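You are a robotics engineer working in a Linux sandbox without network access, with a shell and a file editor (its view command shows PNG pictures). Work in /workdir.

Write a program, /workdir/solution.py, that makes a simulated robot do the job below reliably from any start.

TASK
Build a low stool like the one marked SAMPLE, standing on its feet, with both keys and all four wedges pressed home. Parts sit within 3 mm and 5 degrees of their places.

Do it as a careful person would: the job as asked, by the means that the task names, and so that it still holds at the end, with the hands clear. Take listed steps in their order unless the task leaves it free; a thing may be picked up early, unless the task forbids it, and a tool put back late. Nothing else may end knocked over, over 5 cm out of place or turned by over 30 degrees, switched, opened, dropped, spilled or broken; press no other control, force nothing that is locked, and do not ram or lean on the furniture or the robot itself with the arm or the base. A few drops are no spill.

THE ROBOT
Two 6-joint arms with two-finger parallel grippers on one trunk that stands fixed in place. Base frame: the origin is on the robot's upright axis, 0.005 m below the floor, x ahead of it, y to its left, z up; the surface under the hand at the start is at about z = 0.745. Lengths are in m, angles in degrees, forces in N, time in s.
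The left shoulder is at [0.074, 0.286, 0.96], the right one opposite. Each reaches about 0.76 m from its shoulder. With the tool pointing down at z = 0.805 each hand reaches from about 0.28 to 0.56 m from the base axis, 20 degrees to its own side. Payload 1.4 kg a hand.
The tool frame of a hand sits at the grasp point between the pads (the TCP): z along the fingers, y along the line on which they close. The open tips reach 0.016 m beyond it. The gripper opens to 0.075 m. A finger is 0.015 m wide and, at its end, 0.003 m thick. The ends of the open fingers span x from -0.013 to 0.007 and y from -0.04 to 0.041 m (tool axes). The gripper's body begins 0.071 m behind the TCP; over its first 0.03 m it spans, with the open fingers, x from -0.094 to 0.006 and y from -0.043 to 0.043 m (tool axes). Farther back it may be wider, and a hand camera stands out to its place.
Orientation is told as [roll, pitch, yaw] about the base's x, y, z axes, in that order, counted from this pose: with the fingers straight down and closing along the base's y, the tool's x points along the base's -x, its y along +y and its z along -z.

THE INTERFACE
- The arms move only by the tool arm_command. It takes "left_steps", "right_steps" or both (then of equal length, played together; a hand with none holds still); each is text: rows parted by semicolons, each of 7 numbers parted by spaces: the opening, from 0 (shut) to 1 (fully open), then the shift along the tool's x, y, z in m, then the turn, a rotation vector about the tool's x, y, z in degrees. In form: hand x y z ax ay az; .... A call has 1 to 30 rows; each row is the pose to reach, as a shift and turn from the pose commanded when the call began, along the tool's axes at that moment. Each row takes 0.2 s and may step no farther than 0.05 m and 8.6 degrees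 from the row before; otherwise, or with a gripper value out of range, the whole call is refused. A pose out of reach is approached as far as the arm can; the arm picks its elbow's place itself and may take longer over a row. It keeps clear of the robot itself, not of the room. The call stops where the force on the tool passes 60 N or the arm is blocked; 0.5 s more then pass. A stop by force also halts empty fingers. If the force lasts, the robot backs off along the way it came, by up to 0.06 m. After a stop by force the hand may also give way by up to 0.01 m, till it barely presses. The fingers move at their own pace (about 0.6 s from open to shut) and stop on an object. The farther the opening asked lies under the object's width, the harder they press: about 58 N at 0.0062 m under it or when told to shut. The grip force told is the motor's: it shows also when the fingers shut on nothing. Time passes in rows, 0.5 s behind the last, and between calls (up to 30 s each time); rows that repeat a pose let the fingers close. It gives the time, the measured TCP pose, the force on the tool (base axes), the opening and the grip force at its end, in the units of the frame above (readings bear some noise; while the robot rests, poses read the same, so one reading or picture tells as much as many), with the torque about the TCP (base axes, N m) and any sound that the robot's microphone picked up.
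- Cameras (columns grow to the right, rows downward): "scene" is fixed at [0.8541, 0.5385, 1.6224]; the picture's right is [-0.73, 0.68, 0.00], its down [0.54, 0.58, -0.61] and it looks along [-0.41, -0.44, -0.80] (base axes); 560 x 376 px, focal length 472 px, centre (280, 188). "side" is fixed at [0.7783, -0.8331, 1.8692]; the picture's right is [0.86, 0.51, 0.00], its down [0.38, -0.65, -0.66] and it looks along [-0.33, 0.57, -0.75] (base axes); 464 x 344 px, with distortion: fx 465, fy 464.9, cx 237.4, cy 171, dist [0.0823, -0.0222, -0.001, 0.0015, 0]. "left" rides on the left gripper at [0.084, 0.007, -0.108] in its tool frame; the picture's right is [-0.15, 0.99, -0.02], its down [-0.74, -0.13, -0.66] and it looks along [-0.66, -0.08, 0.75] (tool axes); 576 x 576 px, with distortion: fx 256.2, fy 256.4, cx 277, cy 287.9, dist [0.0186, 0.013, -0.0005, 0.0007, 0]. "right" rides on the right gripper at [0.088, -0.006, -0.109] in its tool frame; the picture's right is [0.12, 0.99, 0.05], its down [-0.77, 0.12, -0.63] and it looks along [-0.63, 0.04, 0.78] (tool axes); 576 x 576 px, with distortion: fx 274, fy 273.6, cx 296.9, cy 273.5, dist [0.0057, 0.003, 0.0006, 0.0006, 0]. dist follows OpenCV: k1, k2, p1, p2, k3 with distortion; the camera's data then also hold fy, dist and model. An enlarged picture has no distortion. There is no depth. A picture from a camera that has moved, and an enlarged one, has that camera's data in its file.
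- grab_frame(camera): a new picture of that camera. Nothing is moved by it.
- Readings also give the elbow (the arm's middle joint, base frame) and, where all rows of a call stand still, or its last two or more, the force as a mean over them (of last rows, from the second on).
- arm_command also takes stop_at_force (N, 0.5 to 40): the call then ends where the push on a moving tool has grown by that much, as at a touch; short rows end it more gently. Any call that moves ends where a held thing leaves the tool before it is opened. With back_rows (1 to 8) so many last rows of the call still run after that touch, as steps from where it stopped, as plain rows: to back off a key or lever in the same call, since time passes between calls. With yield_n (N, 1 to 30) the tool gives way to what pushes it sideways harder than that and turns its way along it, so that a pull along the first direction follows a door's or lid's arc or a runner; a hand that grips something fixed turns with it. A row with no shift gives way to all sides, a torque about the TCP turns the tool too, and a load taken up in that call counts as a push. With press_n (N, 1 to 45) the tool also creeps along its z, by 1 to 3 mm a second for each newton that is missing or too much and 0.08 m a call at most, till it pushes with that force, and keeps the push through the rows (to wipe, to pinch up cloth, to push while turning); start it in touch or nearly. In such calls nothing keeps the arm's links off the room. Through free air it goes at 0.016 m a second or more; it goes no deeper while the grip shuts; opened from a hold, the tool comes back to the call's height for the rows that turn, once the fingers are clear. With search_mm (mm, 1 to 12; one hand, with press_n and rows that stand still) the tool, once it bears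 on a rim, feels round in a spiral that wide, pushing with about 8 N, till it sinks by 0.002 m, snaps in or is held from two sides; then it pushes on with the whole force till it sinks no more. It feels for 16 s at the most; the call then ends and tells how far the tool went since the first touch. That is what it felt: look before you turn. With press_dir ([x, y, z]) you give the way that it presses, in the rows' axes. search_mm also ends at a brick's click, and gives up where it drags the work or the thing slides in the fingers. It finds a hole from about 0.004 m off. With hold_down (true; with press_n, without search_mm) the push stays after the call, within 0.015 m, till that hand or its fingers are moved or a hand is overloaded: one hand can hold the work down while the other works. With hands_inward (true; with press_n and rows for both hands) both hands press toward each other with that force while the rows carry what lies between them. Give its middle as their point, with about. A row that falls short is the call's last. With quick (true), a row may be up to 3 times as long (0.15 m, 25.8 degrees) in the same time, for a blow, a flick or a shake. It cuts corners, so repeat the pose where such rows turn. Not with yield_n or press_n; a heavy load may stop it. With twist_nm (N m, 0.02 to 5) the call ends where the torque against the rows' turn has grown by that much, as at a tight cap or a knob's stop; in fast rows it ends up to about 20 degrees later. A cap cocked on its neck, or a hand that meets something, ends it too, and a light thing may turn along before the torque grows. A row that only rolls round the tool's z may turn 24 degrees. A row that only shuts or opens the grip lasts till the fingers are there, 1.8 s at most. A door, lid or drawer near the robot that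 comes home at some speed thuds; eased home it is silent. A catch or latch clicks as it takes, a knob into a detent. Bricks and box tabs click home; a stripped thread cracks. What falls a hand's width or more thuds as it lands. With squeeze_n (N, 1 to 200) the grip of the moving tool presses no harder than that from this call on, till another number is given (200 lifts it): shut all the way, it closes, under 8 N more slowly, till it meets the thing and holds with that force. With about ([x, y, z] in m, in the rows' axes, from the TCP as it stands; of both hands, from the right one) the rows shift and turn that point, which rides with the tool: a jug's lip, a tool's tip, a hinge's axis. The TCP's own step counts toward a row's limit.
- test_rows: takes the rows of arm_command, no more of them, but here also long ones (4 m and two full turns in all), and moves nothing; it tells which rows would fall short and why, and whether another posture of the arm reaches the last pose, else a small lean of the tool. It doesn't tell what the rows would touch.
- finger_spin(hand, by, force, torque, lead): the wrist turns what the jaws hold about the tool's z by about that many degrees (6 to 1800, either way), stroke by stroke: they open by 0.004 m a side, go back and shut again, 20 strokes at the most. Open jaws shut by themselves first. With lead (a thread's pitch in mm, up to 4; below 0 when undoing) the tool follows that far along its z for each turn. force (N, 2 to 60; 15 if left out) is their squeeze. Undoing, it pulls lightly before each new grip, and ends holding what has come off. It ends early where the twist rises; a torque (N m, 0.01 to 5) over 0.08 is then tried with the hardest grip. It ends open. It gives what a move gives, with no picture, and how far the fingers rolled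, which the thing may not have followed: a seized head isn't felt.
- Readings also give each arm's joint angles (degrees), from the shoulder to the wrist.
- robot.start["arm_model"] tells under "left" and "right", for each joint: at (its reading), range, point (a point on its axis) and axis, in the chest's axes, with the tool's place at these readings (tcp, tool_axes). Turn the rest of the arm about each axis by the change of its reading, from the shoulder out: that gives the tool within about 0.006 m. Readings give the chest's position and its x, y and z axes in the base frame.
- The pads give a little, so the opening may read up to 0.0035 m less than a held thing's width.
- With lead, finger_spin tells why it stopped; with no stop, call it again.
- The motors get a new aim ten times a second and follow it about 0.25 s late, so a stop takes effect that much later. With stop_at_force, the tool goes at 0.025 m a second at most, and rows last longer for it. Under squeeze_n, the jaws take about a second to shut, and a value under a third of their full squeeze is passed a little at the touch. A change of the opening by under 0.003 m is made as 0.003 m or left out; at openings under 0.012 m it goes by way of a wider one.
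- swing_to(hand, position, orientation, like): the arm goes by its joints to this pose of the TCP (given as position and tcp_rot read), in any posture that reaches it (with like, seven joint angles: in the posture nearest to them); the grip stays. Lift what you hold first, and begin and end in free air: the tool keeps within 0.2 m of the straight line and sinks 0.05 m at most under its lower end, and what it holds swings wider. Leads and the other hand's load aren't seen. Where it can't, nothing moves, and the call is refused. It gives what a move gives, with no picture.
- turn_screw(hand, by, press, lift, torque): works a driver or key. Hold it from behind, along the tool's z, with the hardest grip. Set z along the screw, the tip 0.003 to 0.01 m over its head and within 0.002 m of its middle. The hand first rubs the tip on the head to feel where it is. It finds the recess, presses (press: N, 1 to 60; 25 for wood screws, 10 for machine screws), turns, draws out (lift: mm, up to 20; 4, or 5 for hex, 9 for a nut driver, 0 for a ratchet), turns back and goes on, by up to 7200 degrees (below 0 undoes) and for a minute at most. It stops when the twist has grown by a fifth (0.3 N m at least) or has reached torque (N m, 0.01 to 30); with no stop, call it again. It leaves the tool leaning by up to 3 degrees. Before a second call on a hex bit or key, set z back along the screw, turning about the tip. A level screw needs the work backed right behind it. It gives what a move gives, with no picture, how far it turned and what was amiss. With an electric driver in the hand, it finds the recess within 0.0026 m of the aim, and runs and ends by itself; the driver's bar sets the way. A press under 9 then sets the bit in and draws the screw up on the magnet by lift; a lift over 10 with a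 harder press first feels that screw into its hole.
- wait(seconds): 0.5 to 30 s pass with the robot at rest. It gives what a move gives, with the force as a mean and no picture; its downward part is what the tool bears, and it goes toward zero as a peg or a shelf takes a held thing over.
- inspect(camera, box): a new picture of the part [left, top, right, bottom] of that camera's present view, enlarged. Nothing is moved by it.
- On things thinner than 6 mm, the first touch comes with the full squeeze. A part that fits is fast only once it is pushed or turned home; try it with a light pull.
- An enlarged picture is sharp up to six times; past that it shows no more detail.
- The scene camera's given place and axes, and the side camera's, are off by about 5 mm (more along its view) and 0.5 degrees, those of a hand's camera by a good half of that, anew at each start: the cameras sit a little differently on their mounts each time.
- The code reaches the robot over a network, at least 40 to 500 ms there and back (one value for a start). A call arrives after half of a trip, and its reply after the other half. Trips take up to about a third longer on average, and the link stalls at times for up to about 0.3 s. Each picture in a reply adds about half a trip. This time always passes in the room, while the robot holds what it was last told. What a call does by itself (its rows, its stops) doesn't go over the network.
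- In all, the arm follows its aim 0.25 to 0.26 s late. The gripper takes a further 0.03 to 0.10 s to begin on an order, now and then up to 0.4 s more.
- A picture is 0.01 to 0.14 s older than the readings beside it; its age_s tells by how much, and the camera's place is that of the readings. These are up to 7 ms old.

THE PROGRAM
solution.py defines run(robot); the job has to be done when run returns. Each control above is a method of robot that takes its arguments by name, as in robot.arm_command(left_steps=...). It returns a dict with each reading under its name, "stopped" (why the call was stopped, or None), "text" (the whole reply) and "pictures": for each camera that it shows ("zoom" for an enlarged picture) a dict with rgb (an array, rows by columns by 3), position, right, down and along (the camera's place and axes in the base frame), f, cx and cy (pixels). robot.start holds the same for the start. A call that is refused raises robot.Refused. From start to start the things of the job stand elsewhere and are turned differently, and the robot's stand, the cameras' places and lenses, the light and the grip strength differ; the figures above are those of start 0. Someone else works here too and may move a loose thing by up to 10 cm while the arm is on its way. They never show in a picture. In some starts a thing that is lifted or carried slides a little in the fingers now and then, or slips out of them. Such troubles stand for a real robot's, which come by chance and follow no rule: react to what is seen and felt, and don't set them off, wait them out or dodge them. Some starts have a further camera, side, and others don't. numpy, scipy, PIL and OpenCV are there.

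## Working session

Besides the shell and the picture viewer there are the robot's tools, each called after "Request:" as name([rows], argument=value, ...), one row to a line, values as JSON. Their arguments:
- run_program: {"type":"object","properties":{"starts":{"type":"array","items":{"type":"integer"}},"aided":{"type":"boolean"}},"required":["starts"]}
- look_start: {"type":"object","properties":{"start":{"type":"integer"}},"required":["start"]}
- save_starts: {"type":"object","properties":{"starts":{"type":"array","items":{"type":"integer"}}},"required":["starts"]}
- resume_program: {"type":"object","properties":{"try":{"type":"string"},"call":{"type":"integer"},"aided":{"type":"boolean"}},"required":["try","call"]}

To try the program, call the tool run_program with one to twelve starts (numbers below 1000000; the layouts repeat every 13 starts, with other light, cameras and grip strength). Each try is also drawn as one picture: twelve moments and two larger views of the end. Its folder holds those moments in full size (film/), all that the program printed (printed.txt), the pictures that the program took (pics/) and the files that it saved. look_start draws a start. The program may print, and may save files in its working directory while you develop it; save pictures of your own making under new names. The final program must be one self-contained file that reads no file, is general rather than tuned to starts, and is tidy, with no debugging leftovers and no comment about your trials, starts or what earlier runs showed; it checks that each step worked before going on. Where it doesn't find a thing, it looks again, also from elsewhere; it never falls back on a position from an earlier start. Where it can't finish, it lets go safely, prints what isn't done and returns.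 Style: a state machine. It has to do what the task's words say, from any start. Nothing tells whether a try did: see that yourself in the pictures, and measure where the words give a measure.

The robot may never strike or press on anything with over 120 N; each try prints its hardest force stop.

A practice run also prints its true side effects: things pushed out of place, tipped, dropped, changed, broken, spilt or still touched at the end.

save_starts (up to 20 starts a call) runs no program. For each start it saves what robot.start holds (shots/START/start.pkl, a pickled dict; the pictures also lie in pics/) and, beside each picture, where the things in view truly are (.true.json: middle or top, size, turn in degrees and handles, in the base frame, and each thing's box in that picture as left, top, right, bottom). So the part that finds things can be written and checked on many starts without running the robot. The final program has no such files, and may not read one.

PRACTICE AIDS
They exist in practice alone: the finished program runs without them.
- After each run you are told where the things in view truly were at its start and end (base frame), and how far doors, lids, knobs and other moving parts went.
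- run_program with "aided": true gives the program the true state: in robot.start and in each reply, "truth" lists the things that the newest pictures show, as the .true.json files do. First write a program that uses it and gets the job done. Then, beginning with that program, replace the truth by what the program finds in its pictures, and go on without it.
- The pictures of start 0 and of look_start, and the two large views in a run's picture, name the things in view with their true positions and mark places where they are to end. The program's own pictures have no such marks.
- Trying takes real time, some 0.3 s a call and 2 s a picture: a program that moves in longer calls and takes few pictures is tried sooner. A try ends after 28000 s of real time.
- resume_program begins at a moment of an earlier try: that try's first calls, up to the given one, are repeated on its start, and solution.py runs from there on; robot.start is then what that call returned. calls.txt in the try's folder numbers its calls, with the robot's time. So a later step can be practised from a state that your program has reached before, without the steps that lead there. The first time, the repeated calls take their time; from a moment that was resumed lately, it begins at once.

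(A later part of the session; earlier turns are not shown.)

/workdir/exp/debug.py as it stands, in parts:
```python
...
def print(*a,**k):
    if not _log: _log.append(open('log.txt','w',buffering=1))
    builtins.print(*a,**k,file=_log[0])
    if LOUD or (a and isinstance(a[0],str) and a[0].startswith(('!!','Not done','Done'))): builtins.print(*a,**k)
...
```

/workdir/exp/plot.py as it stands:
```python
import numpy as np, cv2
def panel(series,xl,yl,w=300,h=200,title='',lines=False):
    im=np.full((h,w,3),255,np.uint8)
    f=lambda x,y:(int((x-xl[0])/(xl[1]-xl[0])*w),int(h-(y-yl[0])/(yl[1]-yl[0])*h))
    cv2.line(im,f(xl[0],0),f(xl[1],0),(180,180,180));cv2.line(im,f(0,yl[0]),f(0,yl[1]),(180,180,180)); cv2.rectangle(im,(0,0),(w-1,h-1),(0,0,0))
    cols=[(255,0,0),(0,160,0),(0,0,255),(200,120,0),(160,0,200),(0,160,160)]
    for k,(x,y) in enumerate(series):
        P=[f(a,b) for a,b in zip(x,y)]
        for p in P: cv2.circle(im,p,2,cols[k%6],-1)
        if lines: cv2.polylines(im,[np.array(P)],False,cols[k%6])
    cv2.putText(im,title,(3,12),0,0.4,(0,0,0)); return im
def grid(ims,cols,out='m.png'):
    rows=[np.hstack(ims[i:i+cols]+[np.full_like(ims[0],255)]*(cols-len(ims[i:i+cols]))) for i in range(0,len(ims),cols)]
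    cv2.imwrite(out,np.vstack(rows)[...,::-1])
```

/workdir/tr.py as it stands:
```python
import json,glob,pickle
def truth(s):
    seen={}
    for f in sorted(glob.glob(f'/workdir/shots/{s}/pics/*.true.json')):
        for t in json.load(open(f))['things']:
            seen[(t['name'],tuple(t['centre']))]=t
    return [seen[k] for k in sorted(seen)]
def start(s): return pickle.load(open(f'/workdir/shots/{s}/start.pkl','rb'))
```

```bash
cd /workdir && cat src/j_job.py
```

```text
# ----------------------------------------------------------------------------
# The job
# ----------------------------------------------------------------------------

# Where the left hand looks round, as x, y, z, yaw and tilt; the right one mirrors it.
TOUR = ((0.38, 0.2, 0.96, 0, 0), (0.38, 0.2, 0.96, 100, -20), (0.3, 0.2, 0.96, 40, 45), (0.3, 0.2, 0.96, -80, 45),
        (0.46, 0.2, 0.96, -120, -20))
# For keys and wedges: how far the hole's rim lies above their place, and the axis along which they fit closely.
HOLES = {"key": (33.4, Y), "wedge": (14, X)}


class Job:
    """A state machine: each state is a method that returns the next one."""

    def __init__(self, robot):
        self.rig = Rig(robot)
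        self.scene = self.rig.scene
        self.finder = Finder(self.rig)
        self.hands = Hands(self.rig)
        self.parts = self.finder.parts
        self.planner = None

    def run(self, state):
        while state:
            if DEBUG: DEBUG.state(self, state)
            state = state()

    # -- taking stock --------------------------------------------------------

    def survey(self):
        """Find all things with the fixed cameras, then let each hand look round and learn where it truly is."""
        rig, finder = self.rig, self.finder
        for arm in rig.arms.values():
            self.hands.rest(arm, 0)
        views = [rig.picture(name) for name in (*rig.fixed_cameras, *HANDS)]
        groups = [[finder.sample], [finder.end_rack], [finder.key_rack], self.parts[:len(LOOSE)]]
        for view in views[:len(rig.fixed_cameras)]:
            for group in groups:
                finder.find(group, view)
        report = rig.fit(views)
        if DEBUG: DEBUG.looked(self.hands, views, report, [])
        for view in views:
            for group in groups:
                finder.find(group, view)
        for arm in rig.arms.values():
            for x, y, z, yaw, tilt in TOUR:
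                rig.travel(arm, tool_pose((x, y * arm.side, z), yaw * arm.side, tilt))
                view = rig.picture(arm.hand)
                report = rig.fit([view])
                if DEBUG: DEBUG.looked(self.hands, [view], report, [max((p for p in report if p in self.parts), key=lambda p: report[p][1])] if set(report)&set(self.parts) else []); print('      scale %.4f floor %.1f'%(self.scene.scale,rig.floor()*1000),np.degrees(self.scene.values[arm.errors]),(inv(arm.mount)@arm.camera.T)[:3,3]*1000,np.sqrt(np.diag(self.scene.cov)[arm.camera.slot[:3]])*1000)
                for group in groups:
                    finder.find(group, view)
            self.hands.rest(arm)
        self.planner = Planner(rig, self.parts, finder.near_edge(views[:len(rig.fixed_cameras)]))
        return self.choose_site

    def choose_site(self):
        if self.planner.choose_site() is None:
            raise Setback("no site")
        return self.clear_site

    def layout(self):
        return {part: part.world() for part in self.parts}

    def offset(self, part, T):
        """Where a part is against a pose, in that pose's axes."""
        return (inv(T) @ part.world())[:3, 3]

    # -- feet ----------------------------------------------------------------

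    def clear_site(self):
        """Move one part off the site or one foot onto it."""
        planner, slots = self.planner, self.planner.slots
        placed = {slot.part: slot for slot in slots[:2] if slot.part}
        if len(placed) == 2 and not planner.unready(self.layout()):
            return self.stand_first_end
        move = planner.next_move(self.layout(), placed)
        if move is None:
            raise Setback("the site can't be cleared")
        part, slot, plan = move
        if DEBUG: DEBUG.plan(part, plan)
        self.hands.fetch(part, plan)
        self.hands.put_down(plan.arm, plan.way[-1])
        if slot and distance(part.world(), plan.way[-1]) < 0.008:
            slot.part = part
        return self.clear_site

    # -- the frame -----------------------------------------------------------

    def fetch_for(self, slot, way, wary=()):
        """Fetch a part that can go along a way into a slot; return the arm that has it."""
        planner = self.planner
        used = [other.part for other in planner.slots]
        for part in planner.supply(slot.kind, [part for part in self.parts if part not in used]):
            plan = planner.choose(slot.kind, part.world(), way, planner.arms_for(slot.kind), self.rig.things([part]), wary)
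            if plan:
                if DEBUG: DEBUG.plan(part, plan)
                self.hands.fetch(part, plan)
                return plan.arm
        raise Setback("no %s can be brought to its place" % slot.kind)

    def set_end(self, slot, foot, wary=()):
        """Lower an end into a foot and keep hold of it."""
        hands, scale = self.hands, self.scene.scale

        def home(height=0):
            return foot.world() @ hands.mm(0, 0, 24 + height)

        arm = self.fetch_for(slot, home() @ inv(slot.home(scale)) @ slot.way(scale), wary)
        end, mouth = arm.load, home()[:3, 3]
        hands.carry(arm, home(38), [foot])
        for _ in range(3):
            hands.line_up(arm, lambda: home(22), [foot], mouth)
            hands.bring(arm, home(10), step=0.003)
            if self.offset(end, home())[2] < 0.0135:
                hands.bring(arm, home(1.5), step=0.005)
                hands.unsettle(foot, 1)
                hands.watch([arm], [end, foot])
                if self.offset(end, home())[2] < 0.006:
                    return arm
        raise Setback("the end doesn't go into its foot")

    def stand_first_end(self):
        hands, slots = self.hands, self.planner.slots
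        foot = slots[0].part
        arm = self.set_end(slots[2], foot)
        end = arm.load
        hands.bring(arm, foot.world() @ hands.mm(0, 0, 23), step=0.003)
        hands.release(arm, foot, hands.mm(0, 0, 24), (0.3, 0.3, 0.1), (0.2, 1.2, 0.3))
        hands.unsettle(foot, 1.5)
        hands.withdraw(arm)
        hands.watch([arm], [end])
        slots[2].part = end
        return self.hold_first_end

    def upright(self, slot, x=0.0, height=0.0):
        """A slot's pose at the site, shifted along the stool and upward."""
        return self.home(slot) @ self.hands.mm(x, 0, height)

    def hold_first_end(self):
        """The holder takes the first end and draws it out, with its foot, to make room for the second."""
        hands, planner = self.hands, self.planner
        foot, end = planner.slots[0].part, planner.slots[2].part
        plan = planner.hold(end.world(), self.rig.things([end]))
        if plan is None:
            raise Setback("the first end can't be held")
        if DEBUG: DEBUG.plan(end, plan)
        hands.take(end, plan)
        hands.bring(plan.arm, self.upright(planner.slots[2], 0, 2), self.upright(planner.slots[2], -SPARE, 2), step=0.008)
        hands.towed[foot] = end
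        hands.watch([plan.arm], [end], hands.middle(end), 0.22)
        return self.fit_stretcher

    def fit_stretcher(self):
        hands, planner, scale = self.hands, self.planner, self.scene.scale
        slot, end, holder = planner.slots[3], planner.slots[2].part, planner.holder

        def home(out=0, height=0):
            return end.world() @ hands.mm(95 + out, 0, 32 + height)

        arm = self.fetch_for(slot, np.array([home(SPARE + 6, 10), home()]), self.rig.partner(planner.builder))
        stretcher, mouth = arm.load, (end.world() @ hands.mm(10, 0, 54))[:3, 3]
        hands.carry(arm, home(SPARE + 10, 10))
        hands.watch([holder], [end], mouth, 0.2)
        for _ in range(3):
            hands.line_up(arm, lambda: home(62), [end], mouth, helpers=[holder])
            hands.bring(arm, home(42), step=0.003)
            hands.watch([arm, holder], [stretcher, end])
            if DEBUG: print('   stretcher',self.offset(stretcher, home())*1000,arm.force,holder.force)
            if self.offset(stretcher, home())[0] < 0.048 * scale:
                break
        else:
            raise Setback("the stretcher doesn't go into the first end")
        for _ in range(4):
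            hands.bring(arm, home(-3), step=0.004)
            hands.watch([arm, holder], [stretcher, end])
            if DEBUG: print('   stretcher',self.offset(stretcher, home())*1000,arm.force,holder.force)
            if self.offset(stretcher, home())[0] < 0.002:
                break
        else:
            raise Setback("the stretcher doesn't go home in the first end")
        self.rig.relax(arm)
        sagging = hands.mm(0, 0, 54) @ pose(R=rot(Y, 2)) @ hands.mm(95, 0, -22)
        hands.release(arm, end, sagging, (1, 1.5, 2), (0.5, 1.3, 1.2))
        hands.withdraw(arm, 0.06)
        hands.unsettle(end, 1)
        hands.watch([arm, holder], [stretcher], hands.middle(stretcher), 0.3)
        slot.part = stretcher
        return self.level_stretcher

    def level_stretcher(self):
        """The holder leans the first end back till the stretcher's free tip is a little above its final height."""
        hands, slots, holder = self.hands, self.planner.slots, self.planner.holder
        end, stretcher = slots[2].part, slots[3].part
        for _ in range(4):
            level, tip = self.upright(slots[3], -SPARE, 3), hands.mm(141, 0, 22)
            point = (level @ tip)[:3, 3]
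            self.rig.settle(holder, level @ inv(end.T @ stretcher.T), 0.002, point)
            self.scene.loosen(stretcher, 0.3, 0.3)
            hands.watch([holder], [stretcher], point, 0.25)
            miss = (stretcher.world() @ tip)[:3, 3] - point
            if DEBUG: print('   tip miss',miss*1000)
            if -0.002 < miss[2] < 0.004 and np.linalg.norm(miss) < 0.006:
                return self.fit_second_end
        raise Setback("the stretcher can't be held level")

    def fit_second_end(self):
        """Stand the second end in its foot, slide it over the stretcher's tip and push the frame together."""
        rig, hands, planner, scale = self.rig, self.hands, self.planner, self.scene.scale
        slots, holder = planner.slots, planner.holder
        first, stretcher = slots[2].part, slots[3].part

        def home(out):
            T = stretcher.world()
            x, y, _ = (T @ hands.mm(95, 0, 0))[:3, 3]
            return flat_pose(x, y, 0, yaw_of(T)) @ hands.mm(out, 0, 0) @ pose((T @ hands.mm(141, 0, -31.5))[2, 3] * Z)

        arm = self.set_end(slots[4], slots[1].part, rig.partner(planner.builder))
        second, tip = arm.load, (stretcher.world() @ hands.mm(141, 0, 22))[:3, 3]
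        hands.towed[slots[1].part] = second
        for _ in range(3):
            hands.line_up(arm, lambda: home(61), [stretcher], tip)
            hands.bring(arm, home(40), step=0.003)
            hands.watch([arm, holder], [stretcher, second])
            if DEBUG: print('   second',self.offset(second, home(0))*1000,arm.force,holder.force)
            if self.offset(second, home(0))[0] < 0.047 * scale:
                break
        else:
            raise Setback("the second end doesn't go over the stretcher")
        self.close_frame(1.5, 2, 0.004)
        self.close_frame(0, 4, 0.001)
        self.close_frame(-1, 0, 0.001)
        slots[4].part, hands.towed = second, {}
        self.scene.loosen(planner.stool, (4, 4, 0), (0, 0, 2))
        for slot, hand in ((slots[2], holder), (slots[4], arm)):
            hands.release(hand, planner.stool, slot.home(scale), (2, 0.4, 0.1), (0.2, 1.2, 0.8))
        for slot in slots[:2]:
            self.scene.reset(slot.part, planner.stool, slot.home(scale), (2, 0.6, 0.01), (0.01, 0.01, 1))
        self.scene.reset(stretcher, planner.stool, slots[3].home(scale), (0.01, 0.01, 0.3), (0.5, 0.2, 0.01))
        for hand in (holder, arm):
            hands.withdraw(hand)
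        hands.watch([arm, holder], [first, second, stretcher], hands.middle(stretcher), 0.35)
        if DEBUG: print('   gaps',self.offset(first, self.home(slots[2]))*1000,self.offset(second, self.home(slots[4]))*1000)
        return self.next_step

    def close_frame(self, height, force, step):
        """Push both ends against the stretcher's shoulders, their feet a little ahead."""
        hands, planner, goals = self.hands, self.planner, {}
        for arm, slot, side in ((planner.holder, planner.slots[2], 1), (planner.builder, planner.slots[4], -1)):
            mortise = self.upright(slot, 0, 54 + height)
            T = mortise @ pose(R=rot(Y, -side)) @ hands.mm(0, 0, -54)
            goals[arm] = hands.tool_for(arm, T), arm.yielding(side * force * mortise[:3, 0], mortise[:3, 3])
        self.rig.glide_both(goals, step)
        if DEBUG: print('   closed',[a.force for a in goals],[np.degrees(rotvec(inv(planner.site)@a.load.world())) for a in goals])

    def home(self, slot, host=None):
        """A slot's pose at the site or, more closely, on the part that fills another slot."""
        scale = self.scene.scale
        return (self.planner.site if host is None else host.part.world() @ inv(host.home(scale))) @ slot.home(scale)

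    # -- keys, boards and wedges ---------------------------------------------

    def jolt(self):
        """Allow that the stool has slid on the bench and that its joints have worked."""
        self.hands.unsettle(self.planner.stool, 1.5)
        for slot in self.planner.slots:
            if slot.part and slot.kind != "stretcher":
                self.scene.loosen(slot.part, (0.4, 0.15, 0.1), (0.1, 0.3, 0.2))

    def seat(self, slot):
        """A key's place on the stretcher, or a wedge's on its end."""
        slots = self.planner.slots
        return self.home(slot, slots[3 if slot.kind == "key" else 2 if slot.place[0] < 0 else 4])

    def start_pin(self):
        """Start a key or wedge in its hole: tilted, one edge of its tip dips in and is slid against the wall."""
        rig, hands, planner, scale = self.rig, self.hands, self.planner, self.scene.scale
        slot = self.next_slot()
        rim, tight = HOLES[slot.kind]
        end = planner.slots[2 if slot.place[0] < 0 else 4]
        host = (planner.slots[3] if slot.kind == "key" else end).part

        def at(height, aside=0.0, tilt=0.0):
            gap = self.offset(end.part, self.home(end, planner.slots[3]))[0] / 2 * (slot.kind == "key")
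            return self.seat(slot) @ pose(gap * X) @ hands.mm(*height * Z + aside * tight) @ pose(R=rot(np.cross(Z, tight), tilt))

        def has_room(T, slack=0.0):
            tool = hands.tool_for(arm, T)
            return arm.leeway(tool) > 1 and rig.room(arm, [inverse(arm.hand, tool)], arm.gripped + slack, rig.things())[0] > 0.001

        arm = self.fetch_for(slot, np.array([at(height) for height in slot.offsets[:, 2]]))
        pin, mouth = arm.load, at(rim)[:3, 3]
        hands.carry(arm, at(rim + 16) @ hands.mm(6 * np.sign(slot.lean), 0, 0), [host])
        tilts = [next((side * tilt for tilt in (11, 8, 5) if has_room(at(rim - 5, 0, side * tilt))), 2 * side) for side in (1, -1)]
        for tilt in sorted(tilts, key=abs, reverse=True) * 3:
            side = np.sign(tilt)
            self.jolt()
            hands.line_up(arm, lambda: at(rim + 5, -2.5 * side, tilt), [host], mouth)
            if DEBUG: print('   lined up',tilt,self.offset(pin, at(rim))*1000,arm.force)
            wall = 2 * side * planner.site[:3, :3] @ tight
            steps = ((-2.5, -2.5, 0 * Z), (-2, 0.5, wall - Z), (-0.7, 0.5, wall - Z), (-6, 0.5, wall - 2 * Z))
            hands.bring(arm, *[at(rim + height, aside * side, tilt) for height, aside, _ in steps], step=0.001,
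                        forces=[force for _, _, force in steps])
            if DEBUG: print('   slid',self.offset(pin, at(rim))*1000,arm.force)
            hands.bring(arm, at(rim - 8), step=0.005, forces=[-4 * Z])
            if DEBUG: print('   straight',self.offset(pin, at(rim))*1000,arm.force)
            rig.relax(arm)
            self.jolt()
            hands.unsettle(pin, 0.5)
            hands.watch([arm], [host, pin], mouth)
            if DEBUG: print('   seen',self.offset(pin, at(rim))*1000,arm.force)
            if self.offset(pin, at(rim))[2] < -0.003:
                break
        else:
            raise Setback("the %s doesn't go into its hole" % slot.kind)
        deepest = min(itertools.takewhile(lambda height: has_room(at(height - 1), 0.008), range(27, -1, -3)), default=27)
        if deepest:
            rig.sink(arm, mouth, hands.tool_for(arm, at(deepest))[2, 3], 10)
            rig.relax(arm)
        else:
            self.drive(arm, slot, pin, arm.tool.T[2, 3])
        hands.release(arm, planner.stool, inv(planner.site) @ pin.world(), (1, 0.5, 1.5), (1.5, 2, 1), 0.01)
        hands.withdraw(arm, 0.03)
        self.jolt()
        hands.examine(arm, pin)
        if DEBUG: print('   pin',self.offset(pin, self.seat(slot))*1000,np.degrees(rotvec(inv(self.seat(slot))@pin.world())))
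        slot.part = pin
        return self.next_step

    def drive(self, arm, slot, pin, level):
        """Press a key just past its place, or a wedge till it snaps; the tool bears on it from a level on."""
        rig, point = self.rig, self.hands.middle(pin)
        proud = self.offset(pin, self.seat(slot))[2]
        if DEBUG: print('   proud %.1f'%(proud*1000))
        if slot.kind == "key":
            beyond = 0.0012 if arm.load or proud < 0.005 else -0.001
            level = rig.sink(arm, point, level - proud - beyond, 9 + 6 * max(slot.pushes - 1, 0))
        else:
            level = rig.sink(arm, point, level - proud, 6)
            slot.snapped = rig.press(arm, point, (15, 25, 33, 40, 46, 52))
        slot.pushes += 1
        rig.relax(arm)
        return level

    def drive_pin(self):
        """Press on the head of a key or wedge that stands proud, with the shut fingertips."""
        rig, hands, planner = self.rig, self.hands, self.planner
        slot = self.proud_pins()[0]
        pin, length = slot.part, SHAPES[slot.kind].high[2] * self.scene.scale

        def under_head(height):
            return pose(apply(pin.world(), length * Z) + (height - length) * Z, planner.site[:3, :3])

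        depth = self.offset(pin, self.seat(slot))[2] + 0.001
        plan = planner.poke(slot.kind, np.array([under_head(h) for h in (0.02, 0, -depth)]), rig.things([pin]))
        if plan is None:
            raise Setback("the %s's head can't be reached" % slot.kind)
        if DEBUG: DEBUG.plan(pin, plan)
        arm, error = plan.arm, 0.0
        hands.make_room(arm)
        arm.grip = 0.0
        rig.travel(arm, under_head(0.02) @ plan.grasp)
        hands.watch([arm], [pin])
        while slot in self.proud_pins():
            if slot.pushes > 6:
                raise Setback("the %s doesn't go home" % slot.kind)
            rig.glide(arm, under_head(0.004) @ plan.grasp)
            rig.settle(arm, under_head(0.004) @ plan.grasp, 0.0012)
            touching = (under_head(0) @ plan.grasp)[2, 3] + error
            level = self.drive(arm, slot, pin, touching)
            pin.T = pin.T @ pose(min(level - touching, 0) * Z)
            self.scene.loosen(pin, (0.5, 0.2, 2), (0.5, 1.5, 0.5))
            rig.glide(arm, under_head(0.025) @ plan.grasp)
            self.jolt()
            hands.examine(arm, pin)
            error = level - (under_head(0) @ plan.grasp)[2, 3]
            if DEBUG: print('   pin',self.offset(pin, self.seat(slot))*1000,np.degrees(rotvec(inv(self.seat(slot))@pin.world())),'error %.1f'%(1000*error))
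        hands.withdraw(arm, 0.02)
        return self.next_step

    def next_slot(self):
        return next((slot for slot in self.planner.slots if slot.part is None), None)

    def proud_pins(self):
        """The slots whose key or wedge isn't home yet."""
        def is_proud(slot):
            height = self.offset(slot.part, self.seat(slot))[2]
            return height > 0.0 if slot.kind == "key" else not slot.snapped and (slot.pushes < 2 or height > 0.0006)

        return [slot for slot in self.planner.slots if slot.kind in HOLES and slot.part and is_proud(slot)]

    def next_step(self):
        slot = self.next_slot()
        if self.proud_pins():
            return self.drive_pin
        return self.finish if slot is None else self.lay_board if slot.kind == "board" else self.start_pin

    def lay_board(self):
        hands, planner, scale = self.hands, self.planner, self.scene.scale
        slot = self.next_slot()
        ends = [planner.slots[index].part for index in (2, 4)]

        def home(height=0):
            a, b = ((end.world() @ hands.mm(0, slot.place[1], 110 + height))[:3, 3] for end in ends)
            return flat_pose(*(a + b) / 2, math.degrees(math.atan2(*(b - a)[1::-1])))

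        def proud():
            return max((inv(home()) @ board.world() @ hands.mm(x, 0, 0))[2, 3] for x in (-95, 95))

        arm = self.fetch_for(slot, planner.site @ slot.way(scale))
        board = arm.load
        hands.carry(arm, home(38), ends)
        for _ in range(4):
            hands.line_up(arm, lambda: home(26), ends, [(home(20) @ hands.mm(x, 0, 0))[:3, 3] for x in (-95, 95)])
            hands.bring(arm, home(10), step=0.003)
            self.jolt()
            hands.unsettle(board, 1.5)
            hands.watch([arm], [board])
            if DEBUG: print('   board',self.offset(board, home())*1000,proud()*1000,arm.force)
            if proud() < 0.016 * scale:
                break
        else:
            raise Setback("the board doesn't go over its tenons")
        hands.bring(arm, home(-3), step=0.003)
        if DEBUG: print('   board',self.offset(board, home())*1000,proud()*1000,arm.force)
        self.rig.relax(arm)
        hands.release(arm, planner.stool, slot.home(scale), (0.5, 0.5, 1.5), (0.5, 1, 0.3), 0.009)
        hands.withdraw(arm)
        self.jolt()
        hands.watch([arm], [board], home()[:3, 3], 0.3)
        if DEBUG: print('   board',self.offset(board, home())*1000,proud()*1000,arm.force)
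        slot.part = board
        return self.next_step

    def finish(self):
        for arm in self.rig.arms.values():
            self.hands.rest(arm)
        return None


def run(robot):
    job = Job(robot)
    job.run(job.survey)
```

```bash
cd /workdir && cat exp/dbg.py exp/debug.py off.py looks.py t17.py t18.py
```

```text
def overlay(scene,view,k=1.5):
    im=cv2.resize(view.rgb,None,fx=k,fy=k,interpolation=cv2.INTER_CUBIC)
    im=(255*(im/255.)**0.8).astype(np.uint8)
    m=scene.marks(view,3.0)
    if len(m):
        o,s=scene.match(view,m,3.0)
        for p,a,b in zip(m.pixel,o,s):
            c=(0,255,0) if abs(a)<1.0 and b>0.2 else (0,120,255) if b<=0.2 else (255,0,255)
            x,y=np.round((p+0.5)*k-0.5).astype(int); im[y,x]=c; im[y,min(x+1,im.shape[1]-1)]=c
    return im
def show(ims,out='m.png',cols=2):
    from PIL import Image
    w=max(i.shape[1] for i in ims);rows=[ims[i:i+cols] for i in range(0,len(ims),cols)]
    W=np.zeros((sum(max(i.shape[0] for i in r) for r in rows),w*min(cols,len(ims)),3),np.uint8);y=0
    for r in rows:
        for j,i in enumerate(r): W[y:y+i.shape[0],j*w:j*w+i.shape[1]]=i
        y+=max(i.shape[0] for i in r)
    Image.fromarray(W).save(out)
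def rep(r): return ' '.join('%s:%.2f/%d'%(n.kind,a,b) for n,(a,b) in r.items())


import pickle,time,copy
np.set_printoptions(precision=1,suppress=True,linewidth=190)
KIND={'stool foot':'foot','stool end':'end','stool stretcher':'stretcher','seat board':'board','tusk key':'key','tenon wedge':'wedge'}
import builtins
_log=[]
def print(*a,**k):
    if not _log: _log.append(open('log.txt','w',buffering=1))
    builtins.print(*a,**k,file=_log[0])
    if LOUD or (a and isinstance(a[0],str) and a[0].startswith(('!!','Not done','Done'))): builtins.print(*a,**k)
LOUD=False
class Spy:
    def __init__(s,robot): s._r=robot; s.start=robot.start; s.Refused=robot.Refused; s.truth=robot.start.get('truth'); s.n=0; s.t=0
    def __getattr__(s,k):
        if k.startswith('__'): raise AttributeError(k)
        def f(**kw):
            r=getattr(s._r,k)(**kw); s.n+=1
            if r.get('truth'): s.truth=r['truth']
            if 'left_position' in r:
                with open('readings.txt','a') as f: f.write('%d %s rows %s '%(s.n,k,[(h[0],kw[h+'_steps'].count(';')+1) for h in HANDS if h+'_steps' in kw])+' '.join('%s p%s F%s w%.1f g%.0f'%(h[0],np.array(r[h+'_position'])*1000,np.array(r.get(h+'_mean force',r[h+'_ft_force'])),r[h+'_width']*1000,r[h+'_grasp_force']) for h in HANDS if h+'_steps' in kw)+'\n')
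            if 'heard' in r['text'] and 'heard' not in r: print('KEYS',list(r))
            for l in r['text'].split('\n'):
                if not l.startswith(('time','left_','right_','chest','left joints','right joints','truth')) and 'left_position' in r and l.strip(): print('   >> [%d]'%s.n,l[:200])
            return r
        return f
class Debug:
    n=0; t0=time.time()
    def __gt__(s,o): return False
    def looked(s,hands,views,report,subjects):
        sc=hands.scene; robot=hands.rig.robot; out=[]
        for n in subjects:
            t='%s %.2f/%d'%(n.kind,*report.get(n,(0,0)))
            if robot.truth and n.shape:
                c=apply(n.world(),n.shape.middle*sc.scale); ts=[x for x in robot.truth if KIND.get(x['name'])==n.kind]
                if ts:
                    x=min(ts,key=lambda x:np.linalg.norm(x['centre']-c)); t+=' e%s z%s t%s'%((c-x['centre'])*1000,np.round(1000*(x['foot_top_z'][0]-s.z0),1),x.get('tilt'))
            out.append(t)
        print('  look %d [%d] %s'%(s.n,robot.n,''.join(v.camera.kind[:2].replace('le','L').replace('ri','R').replace('sc','c').replace('si','s') for v in views)),' | '.join(out),s.inno,'  low:',rep({n:v for n,v in report.items() if v[0]<0.55 and v[1]>5 and n not in subjects}))
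        show([np.pad(o,((0,576-o.shape[0]),(0,576-o.shape[1]),(0,0))) for o in (overlay(sc,v,1)[:576,:576] for v in views)],'look%03d.jpg'%s.n,min(3,len(views))); s.n+=1
    def moved(s,rig,node,a,b,after):
        sa,w=a[node]; sb=b.get(node,(0,0))[0]
        if sb>sa+0.04+1.5/w:
            D=inv(after[0][rig.scene.nodes.index(node)])@node.T
            print('   MOVED',node.kind,'in',node.parent.kind,'%.2f->%.2f/%d'%(sa,sb,w),D[:3,3]*1000,np.degrees(rotvec(D)))
    def plan(s,part,p):
        print(' PLAN',part.kind,p.arm.hand,'at',apply(p.grasp,PAD)*1000,'close','xyz'[np.abs(p.grasp[:3,1]).argmax()],'tilt',round(math.degrees(math.asin(np.clip(-p.grasp[2,0],-1,1)))),'to',p.way[-1][:3,3]*1000,round(yaw_of(p.way[-1])))
    def state(s,job,state):
        robot=job.rig.robot
        print('STATE',state.__name__,'call',robot.n,'real %.0f cpu %.0f'%(time.time()-s.t0,time.process_time()),'scale %.3f floor %.1f'%(job.scene.scale,job.rig.floor()*1000))
        dump(job,state.__name__,'state_%03d.pkl'%robot.n)
def dump(job,name,path):
    class P(pickle.Pickler):
        def persistent_id(s,o):
            if isinstance(o,Spy): return ('robot',)
            for k,v in SHAPES.items():
                if o is v: return ('shape',k)
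            if isinstance(o,type) and globals().get(o.__name__) is o and o.__module__==Job.__module__: return ('class',o.__name__)
        def reducer_override(s,o):
            if type(o).__module__==Job.__module__ and not isinstance(o,type):
                if isinstance(o,tuple): return type(o),tuple(o)
                return object.__new__,(type(o),),o.__dict__
            return NotImplemented
    r=job.rig.robot
    start={k:v for k,v in r.start.items()}
    with open(path,'wb') as f: P(f).dump((job,name,r.n,Debug.n if 0 else DEBUG.n,DEBUG.z0,start))
def load(path,robot):
    class U(pickle.Unpickler):
        def persistent_load(s,p): return robot if p[0]=='robot' else SHAPES[p[1]] if p[0]=='shape' else globals()[p[1]]
    job,name,robot.n,DEBUG.n,DEBUG.z0,robot.start=U(open(path,'rb')).load()
    return job,getattr(job,name)
DEBUG=Debug()
_fit=Rig.fit
def fit(self,views,*a,**k):
    sc=self.scene; v0=sc.values.copy(); P=sc.cov.copy(); cams={n:self.cameras[n].world() for n in HANDS}
    r=_fit(self,views,*a,**k); DEBUG.inno=''
    for n,arm in self.arms.items():
        if any(v.camera is arm.camera for v in views):
            H=np.zeros((6,len(P))); H[:,arm.tool.slot]=arm.tool.basis
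            d=H@(sc.values-v0); DEBUG.inno+=' %s:chi%.0f/%.1fmm'%(n[0],d@np.linalg.solve(H@P@H.T,d),1000*np.linalg.norm(d[:3]))
    return r
Rig.fit=fit
RESUME=None
_run=run
def run(robot):
    robot=Spy(robot); DEBUG.z0=robot.truth[0]['foot_top_z'][0] if robot.truth else 0.74
    if robot.truth and not RESUME: DEBUG.z0=[t for t in robot.truth if t['name']=='seat board'][0]['foot_top_z'][0]; print('true floor',DEBUG.z0,'scale',[t for t in robot.truth if t['name']=='seat board'][0]['size'][0]/.28)
    try:
        if RESUME:
            job,state=load(RESUME,robot); job.run(state)
        else: _run(robot)
    except Exception as e:
        import traceback; print(traceback.format_exc())
        print('!! CRASH [%d]'%robot.n,repr(e),[f.name for f in traceback.extract_tb(e.__traceback__)][2:])
"""offline helper: load the debug build and a state pickle"""
import os
os.environ['OMP_NUM_THREADS']=os.environ['OPENBLAS_NUM_THREADS']='1'
import sys,runpy,types
def env(path=None):
    src=''.join(open(f).read() for f in sorted(__import__('glob').glob('/workdir/src/?_*.py'))+['/workdir/exp/dbg.py','/workdir/exp/debug.py'])
    g={'__name__':'<run_path>'}; exec(compile(src,'solution.py','exec'),g); g['print']=print
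    if path:
        class R: start={}; Refused=Exception
        spy=g['Spy'](R()); g['job'],g['state']=g['load'](path,spy)
    return g
import sys
from PIL import Image
# usage: looks.py run look[:view] ...   -> tiles, 3 per row
d=sys.argv[1]; ims=[]
for k in sys.argv[2:]:
    n,_,v=k.partition(':'); im=Image.open('runs/%s/look%03d.jpg'%(d,int(n)))
    for j in (map(int,v) if v else range(im.width//576)):
        ims.append(im.crop((576*(j%3),576*(j//3),576*(j%3+1),576*(j//3+1))))
M=Image.new('RGB',(576*min(3,len(ims)),576*((len(ims)+2)//3)))
for j,i in enumerate(ims): M.paste(i,(576*(j%3),576*(j//3)))
M.save('m.png')
import sys,time,pickle
for f in 'src/a_base.py src/b_shape.py src/c_parts.py src/d_vision.py src/e_arm.py src/f_rig.py src/g_find.py src/h_plan.py exp/dbg.py exp/plot.py'.split(): exec(open(f).read())
from tr import *
np.set_printoptions(precision=2,suppress=True,linewidth=190)
KIND={'stool foot':'foot','stool end':'end','stool stretcher':'stretcher','seat board':'board','tusk key':'key','tenon wedge':'wedge'}
DEBUG=1+(len(sys.argv)==3)
class R: pass
def world(s):
    r=R(); r.start=start(s); T=truth(s); rig=Rig(r); sc=rig.scene
    b=[t for t in T if t['name']=='seat board'][0]; sc.scale=b['size'][0]/0.28; rig.bench.T=pose((0,0,b['foot_top_z'][0]))
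    F=Finder(rig)
    g=lambda n:np.array([t['centre'] for t in T if t['name']==n])
    w=g('tenon wedge');d=w[np.argmin(w[:,1])]-w[np.argmax(w[:,1])]; yaw=math.degrees(math.atan2(d[1],d[0]))
    F.end_rack.T=flat_pose(*g('stool end').mean(0)[:2],0,yaw); F.key_rack.T=flat_pose(*w.mean(0)[:2],0,yaw)@pose((0,0.0275*sc.scale,0))
    F.sample.T=F.key_rack.T@pickle.load(open('shots/%d/sample.pkl'%(s+13*(s==4)),'rb'))['sample']
    left=list(T)
    for n in F.parts[:5]:
        t=[t for t in left if KIND[t['name']]==n.kind][0]; left.remove(t); n.T=flat_pose(*t['centre'][:2],0,t['yaw'])
    for n in [F.sample,F.end_rack,F.key_rack]+F.parts: F.show(n,True)
    return rig,F,Planner(rig,F.parts,F.key_rack.world()@pose((0,-0.0275*sc.scale-0.07,0)))
def draw(rig,P,s):
    k=330; im=np.full((int(1.0*k),int(1.5*k),3),255,np.uint8); f=lambda x,y:(int((0.8-y)*k),int((1.1-x)*k))
    def poly(S,c,t=1): cv2.polylines(im,[cv2.convexHull(np.array([f(*p[:2]) for p in apply(S.T,S.shape.corners*S.size)]))],True,c,t)
    for h in (0.3,-0.3): cv2.circle(im,f(0.06,h),int(0.6*k),(200,200,200))
    for S in rig.things(): poly(S,(0,0,0))
    cv2.line(im,f(*apply(P.edge,(P.span[0],0,0))[:2]),f(*apply(P.edge,(P.span[1],0,0))[:2]),(100,100,100))
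    if P.site is not None:
        poly(P.zone_solid(),(255,150,150))
        for S in P.built(P.slots[5],P.site): poly(S,(255,0,0))
        for p,T in P.log: poly(P.solid(p.kind,T),(0,160,0) if p.kind!='foot' else (0,0,255))
    cv2.putText(im,str(s),(3,15),0,0.5,(0,0,0)); cv2.rectangle(im,(0,0),im.shape[1::-1],(0,0,0)); return im
if __name__=='__main__':
  ims=[]
  for s in map(int,sys.argv[2:]):
    rig,F,P=world(s); t0=time.time(); print('START',s)
    old=P.rehearse
    def reh(l): P.log=[]; print(' site',P.site[:2,3],round(yaw_of(P.site)),'%.0fs'%(time.time()-t0)); return old(l)
    P.rehearse=reh
    S=P.choose_site(); print(' ->',S is not None,'%.0fs'%(time.time()-t0))
    if S is not None:
        lay={p:p.world() for p in P.parts}; lay.update(dict(P.log)); out=[]
        for sl in P.slots[2:]:
            part,pl=next((p,pl) for p in P.supply(sl.kind,lay) for pl in [P.delivery(p,lay[p],sl,lay)] if pl); del lay[part]
            out.append('%s%s:%s%d/%d@%d'%(sl.kind[0],pl.arm.hand[0].upper(),'xy'[int(abs(pl.grasp[1,1])>0.5)],round(math.degrees(math.asin(-pl.grasp[2,0]))),leeway(inverse(pl.arm.hand,pl.way@pl.grasp)).min(),np.linalg.norm(apply(pl.grasp,PAD)[:2])*1000))
        print('   ',' '.join(out))
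    ims.append(draw(rig,P,s))
  pickle.dump(ims,open(sys.argv[1],'wb'))
import pickle,numpy as np,cv2
exec(open('exp/plot.py').read()); grid(pickle.load(open('a.pkl','rb'))+pickle.load(open('b.pkl','rb')),3)
```

```bash
cd /workdir && export OMP_NUM_THREADS=1 OPENBLAS_NUM_THREADS=1 && (timeout 560 python3 t17.py a.pkl 0 1 2 3 4 5 6 > o1.txt 2>&1 &  timeout 560 python3 t17.py b.pkl 7 8 9 10 11 12 > o2.txt 2>&1; wait); grep -E "START|->|^    |Error" o1.txt o2.txt | cut -d: -f2- | cut -c1-220
```

```text
START 0
 -> True 12s
    eR:x8/20@0 sR:y40/29@49 eR:x8/34@0 kR:y16/19@0 kR:y0/27@0 bL:y16/13@0 bR:y40/30@24 wR:x8/16@0 wR:y16/15@0 wR:x0/19@0 wR:x0/13@0
START 1
 -> True 8s
    eR:x24/24@0 sR:y32/36@47 eR:x24/40@0 kR:y24/16@0 kR:y0/25@0 bL:y24/16@23 bL:y40/13@0 wR:x16/19@0 wR:x24/15@0 wR:x8/27@0 wR:x8/20@0
START 2
 -> False 9s
START 3
 -> True 16s
    eR:x16/13@0 sR:y32/39@47 eR:x8/34@0 kR:y24/14@0 kR:y0/29@0 bL:y8/25@0 bL:y8/17@0 wR:y40/33@0 wR:y24/12@0 wR:x8/28@0 wR:x8/24@0
START 4
 -> True 8s
    eR:x40/16@23 sR:y32/17@47 eR:x40/39@23 kR:y46/3@0 kR:y0/12@0 bL:y8/18@0 bL:y16/13@0 wR:y40/10@0 wR:x52/14@0 wR:x16/19@0 wR:x24/13@0
START 5
 -> True 13s
    eR:x8/22@0 sR:y-30/11@47 eR:x8/37@0 kR:y8/15@0 kR:y0/30@0 bL:y24/17@0 bL:y32/13@0 wR:x8/20@0 wR:x16/19@0 wR:x8/30@0 wR:x8/26@0
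START 6
 -> True 10s
    eR:x8/25@0 sR:y32/39@24 eR:x8/38@0 kR:y8/18@0 kR:y0/30@0 bL:y24/12@0 bL:y40/12@0 wR:x-30/5@0 wR:y16/21@0 wR:x0/22@0 wR:x8/27@0
START 7
 -> True 7s
    eR:x40/40@24 sR:y32/20@49 eR:x46/44@24 kR:y-15/15@0 kR:y24/14@0 bL:y32/14@0 bL:y32/10@24 wR:x16/20@0 wR:x24/14@0 wR:x16/26@0 wR:x24/20@0
START 8
 -> True 7s
    eR:x32/19@0 sR:y32/31@65 eR:x32/39@0 kR:y32/10@0 kR:y8/26@0 bL:y16/13@0 bL:y32/15@23 wR:x24/13@0 wR:x32/9@0 wR:x8/24@0 wR:x16/20@0
START 9
 -> True 6s
    eR:x32/21@0 sR:y46/24@46 eR:x32/40@0 kR:y32/13@0 kR:y8/26@0 bL:y24/17@0 bL:y32/13@23 wR:x24/16@0 wR:x32/12@0 wR:x8/24@0 wR:x16/22@0
START 10
 -> True 7s
    eR:x32/19@0 sR:y46/23@46 eR:x32/37@0 kR:y40/14@0 kR:y0/18@0 bL:y16/19@0 bL:y24/15@0 wR:y40/22@0 wR:x40/17@0 wR:x8/19@0 wR:x16/15@0
START 11
 -> True 15s
    eR:x16/26@0 sR:y32/37@48 eR:x16/42@0 kR:y16/20@0 kR:y0/28@0 bL:y32/14@24 bL:y46/10@24 wR:x8/17@0 wR:x16/18@0 wR:x8/28@0 wR:x8/24@0
START 12
 -> True 5s
    eR:x32/19@0 sR:y32/28@48 eR:x24/34@0 kR:y32/8@0 kR:y8/24@0 bL:y24/14@0 bL:y40/12@0 wR:y40/24@0 wR:x40/17@0 wR:x8/23@0 wR:x16/19@0
```

```bash
cd /workdir && python3 t18.py && grep -A25 "START 2" o1.txt | cut -c1-150; python3 -c "
from tr import *
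for t in truth(2): print(t['name'],t['centre'],t.get('yaw'),t['size'])"
```

```text
START 2
sites 50 [26.93 27.44 27.8  28.09 28.16]
 site [0.44 0.06] -80 6s
  move foot left slot [0.42 0.15] -80 tilt 8 at [ 0.    0.   10.51]
  move foot left slot [ 0.46 -0.03] -80 tilt 16 at [ 0.    0.   11.08]
  stuck ['stretcher'] 2
 site [0.46 0.09] -80 8s
  no delivery key [-109.8    0.    59.6]
 site [0.47 0.06] -90 8s
  no delivery key [-109.8    0.    59.6]
 site [0.44 0.12] -80 8s
  no delivery key [-109.8    0.    59.6]
 site [0.49 0.09] -80 9s
  no delivery key [-109.8    0.    59.6]
 site [0.44 0.15] -80 9s
  no delivery key [-109.8    0.    59.6]
 site [0.47 0.12] -80 9s
  no delivery key [-109.8    0.    59.6]
 site [0.5  0.06] -90 9s
  no delivery key [-109.8    0.    59.6]
 site [0.5  0.12] -80 9s
  no delivery key [-109.8    0.    59.6]
 site [0.52 0.09] -80 9s
  no delivery key [-109.8    0.    59.6]
 site [0.53 0.06] -90 9s
  no delivery key [-109.8    0.    59.6]
seat board [0.493, 0.553, 0.746] 12.0 [0.26, 0.052, 0.017]
seat board [0.53, 0.407, 0.746] 35.0 [0.26, 0.052, 0.017]
stool end [0.622, -0.1, 0.81] -83.0 [0.019, 0.117, 0.137]
stool end [0.631, -0.173, 0.81] -83.0 [0.019, 0.117, 0.137]
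stool foot [0.385, 0.656, 0.748] -111.0 [0.039, 0.152, 0.022]
stool foot [0.477, 0.062, 0.748] 9.0 [0.039, 0.152, 0.022]
stool stretcher [0.605, 0.14, 0.758] -99.0 [0.261, 0.022, 0.041]
tenon wedge [0.439, -0.107, 0.761] -83.0 [0.018, 0.007, 0.033]
tenon wedge [0.444, -0.152, 0.761] -83.0 [0.018, 0.007, 0.033]
tenon wedge [0.449, -0.196, 0.761] -83.0 [0.018, 0.007, 0.033]
tenon wedge [0.455, -0.24, 0.761] -83.0 [0.018, 0.007, 0.033]
tusk key [0.495, -0.144, 0.771] -83.0 [0.016, 0.009, 0.059]
tusk key [0.501, -0.2, 0.771] -83.0 [0.016, 0.009, 0.059]
```

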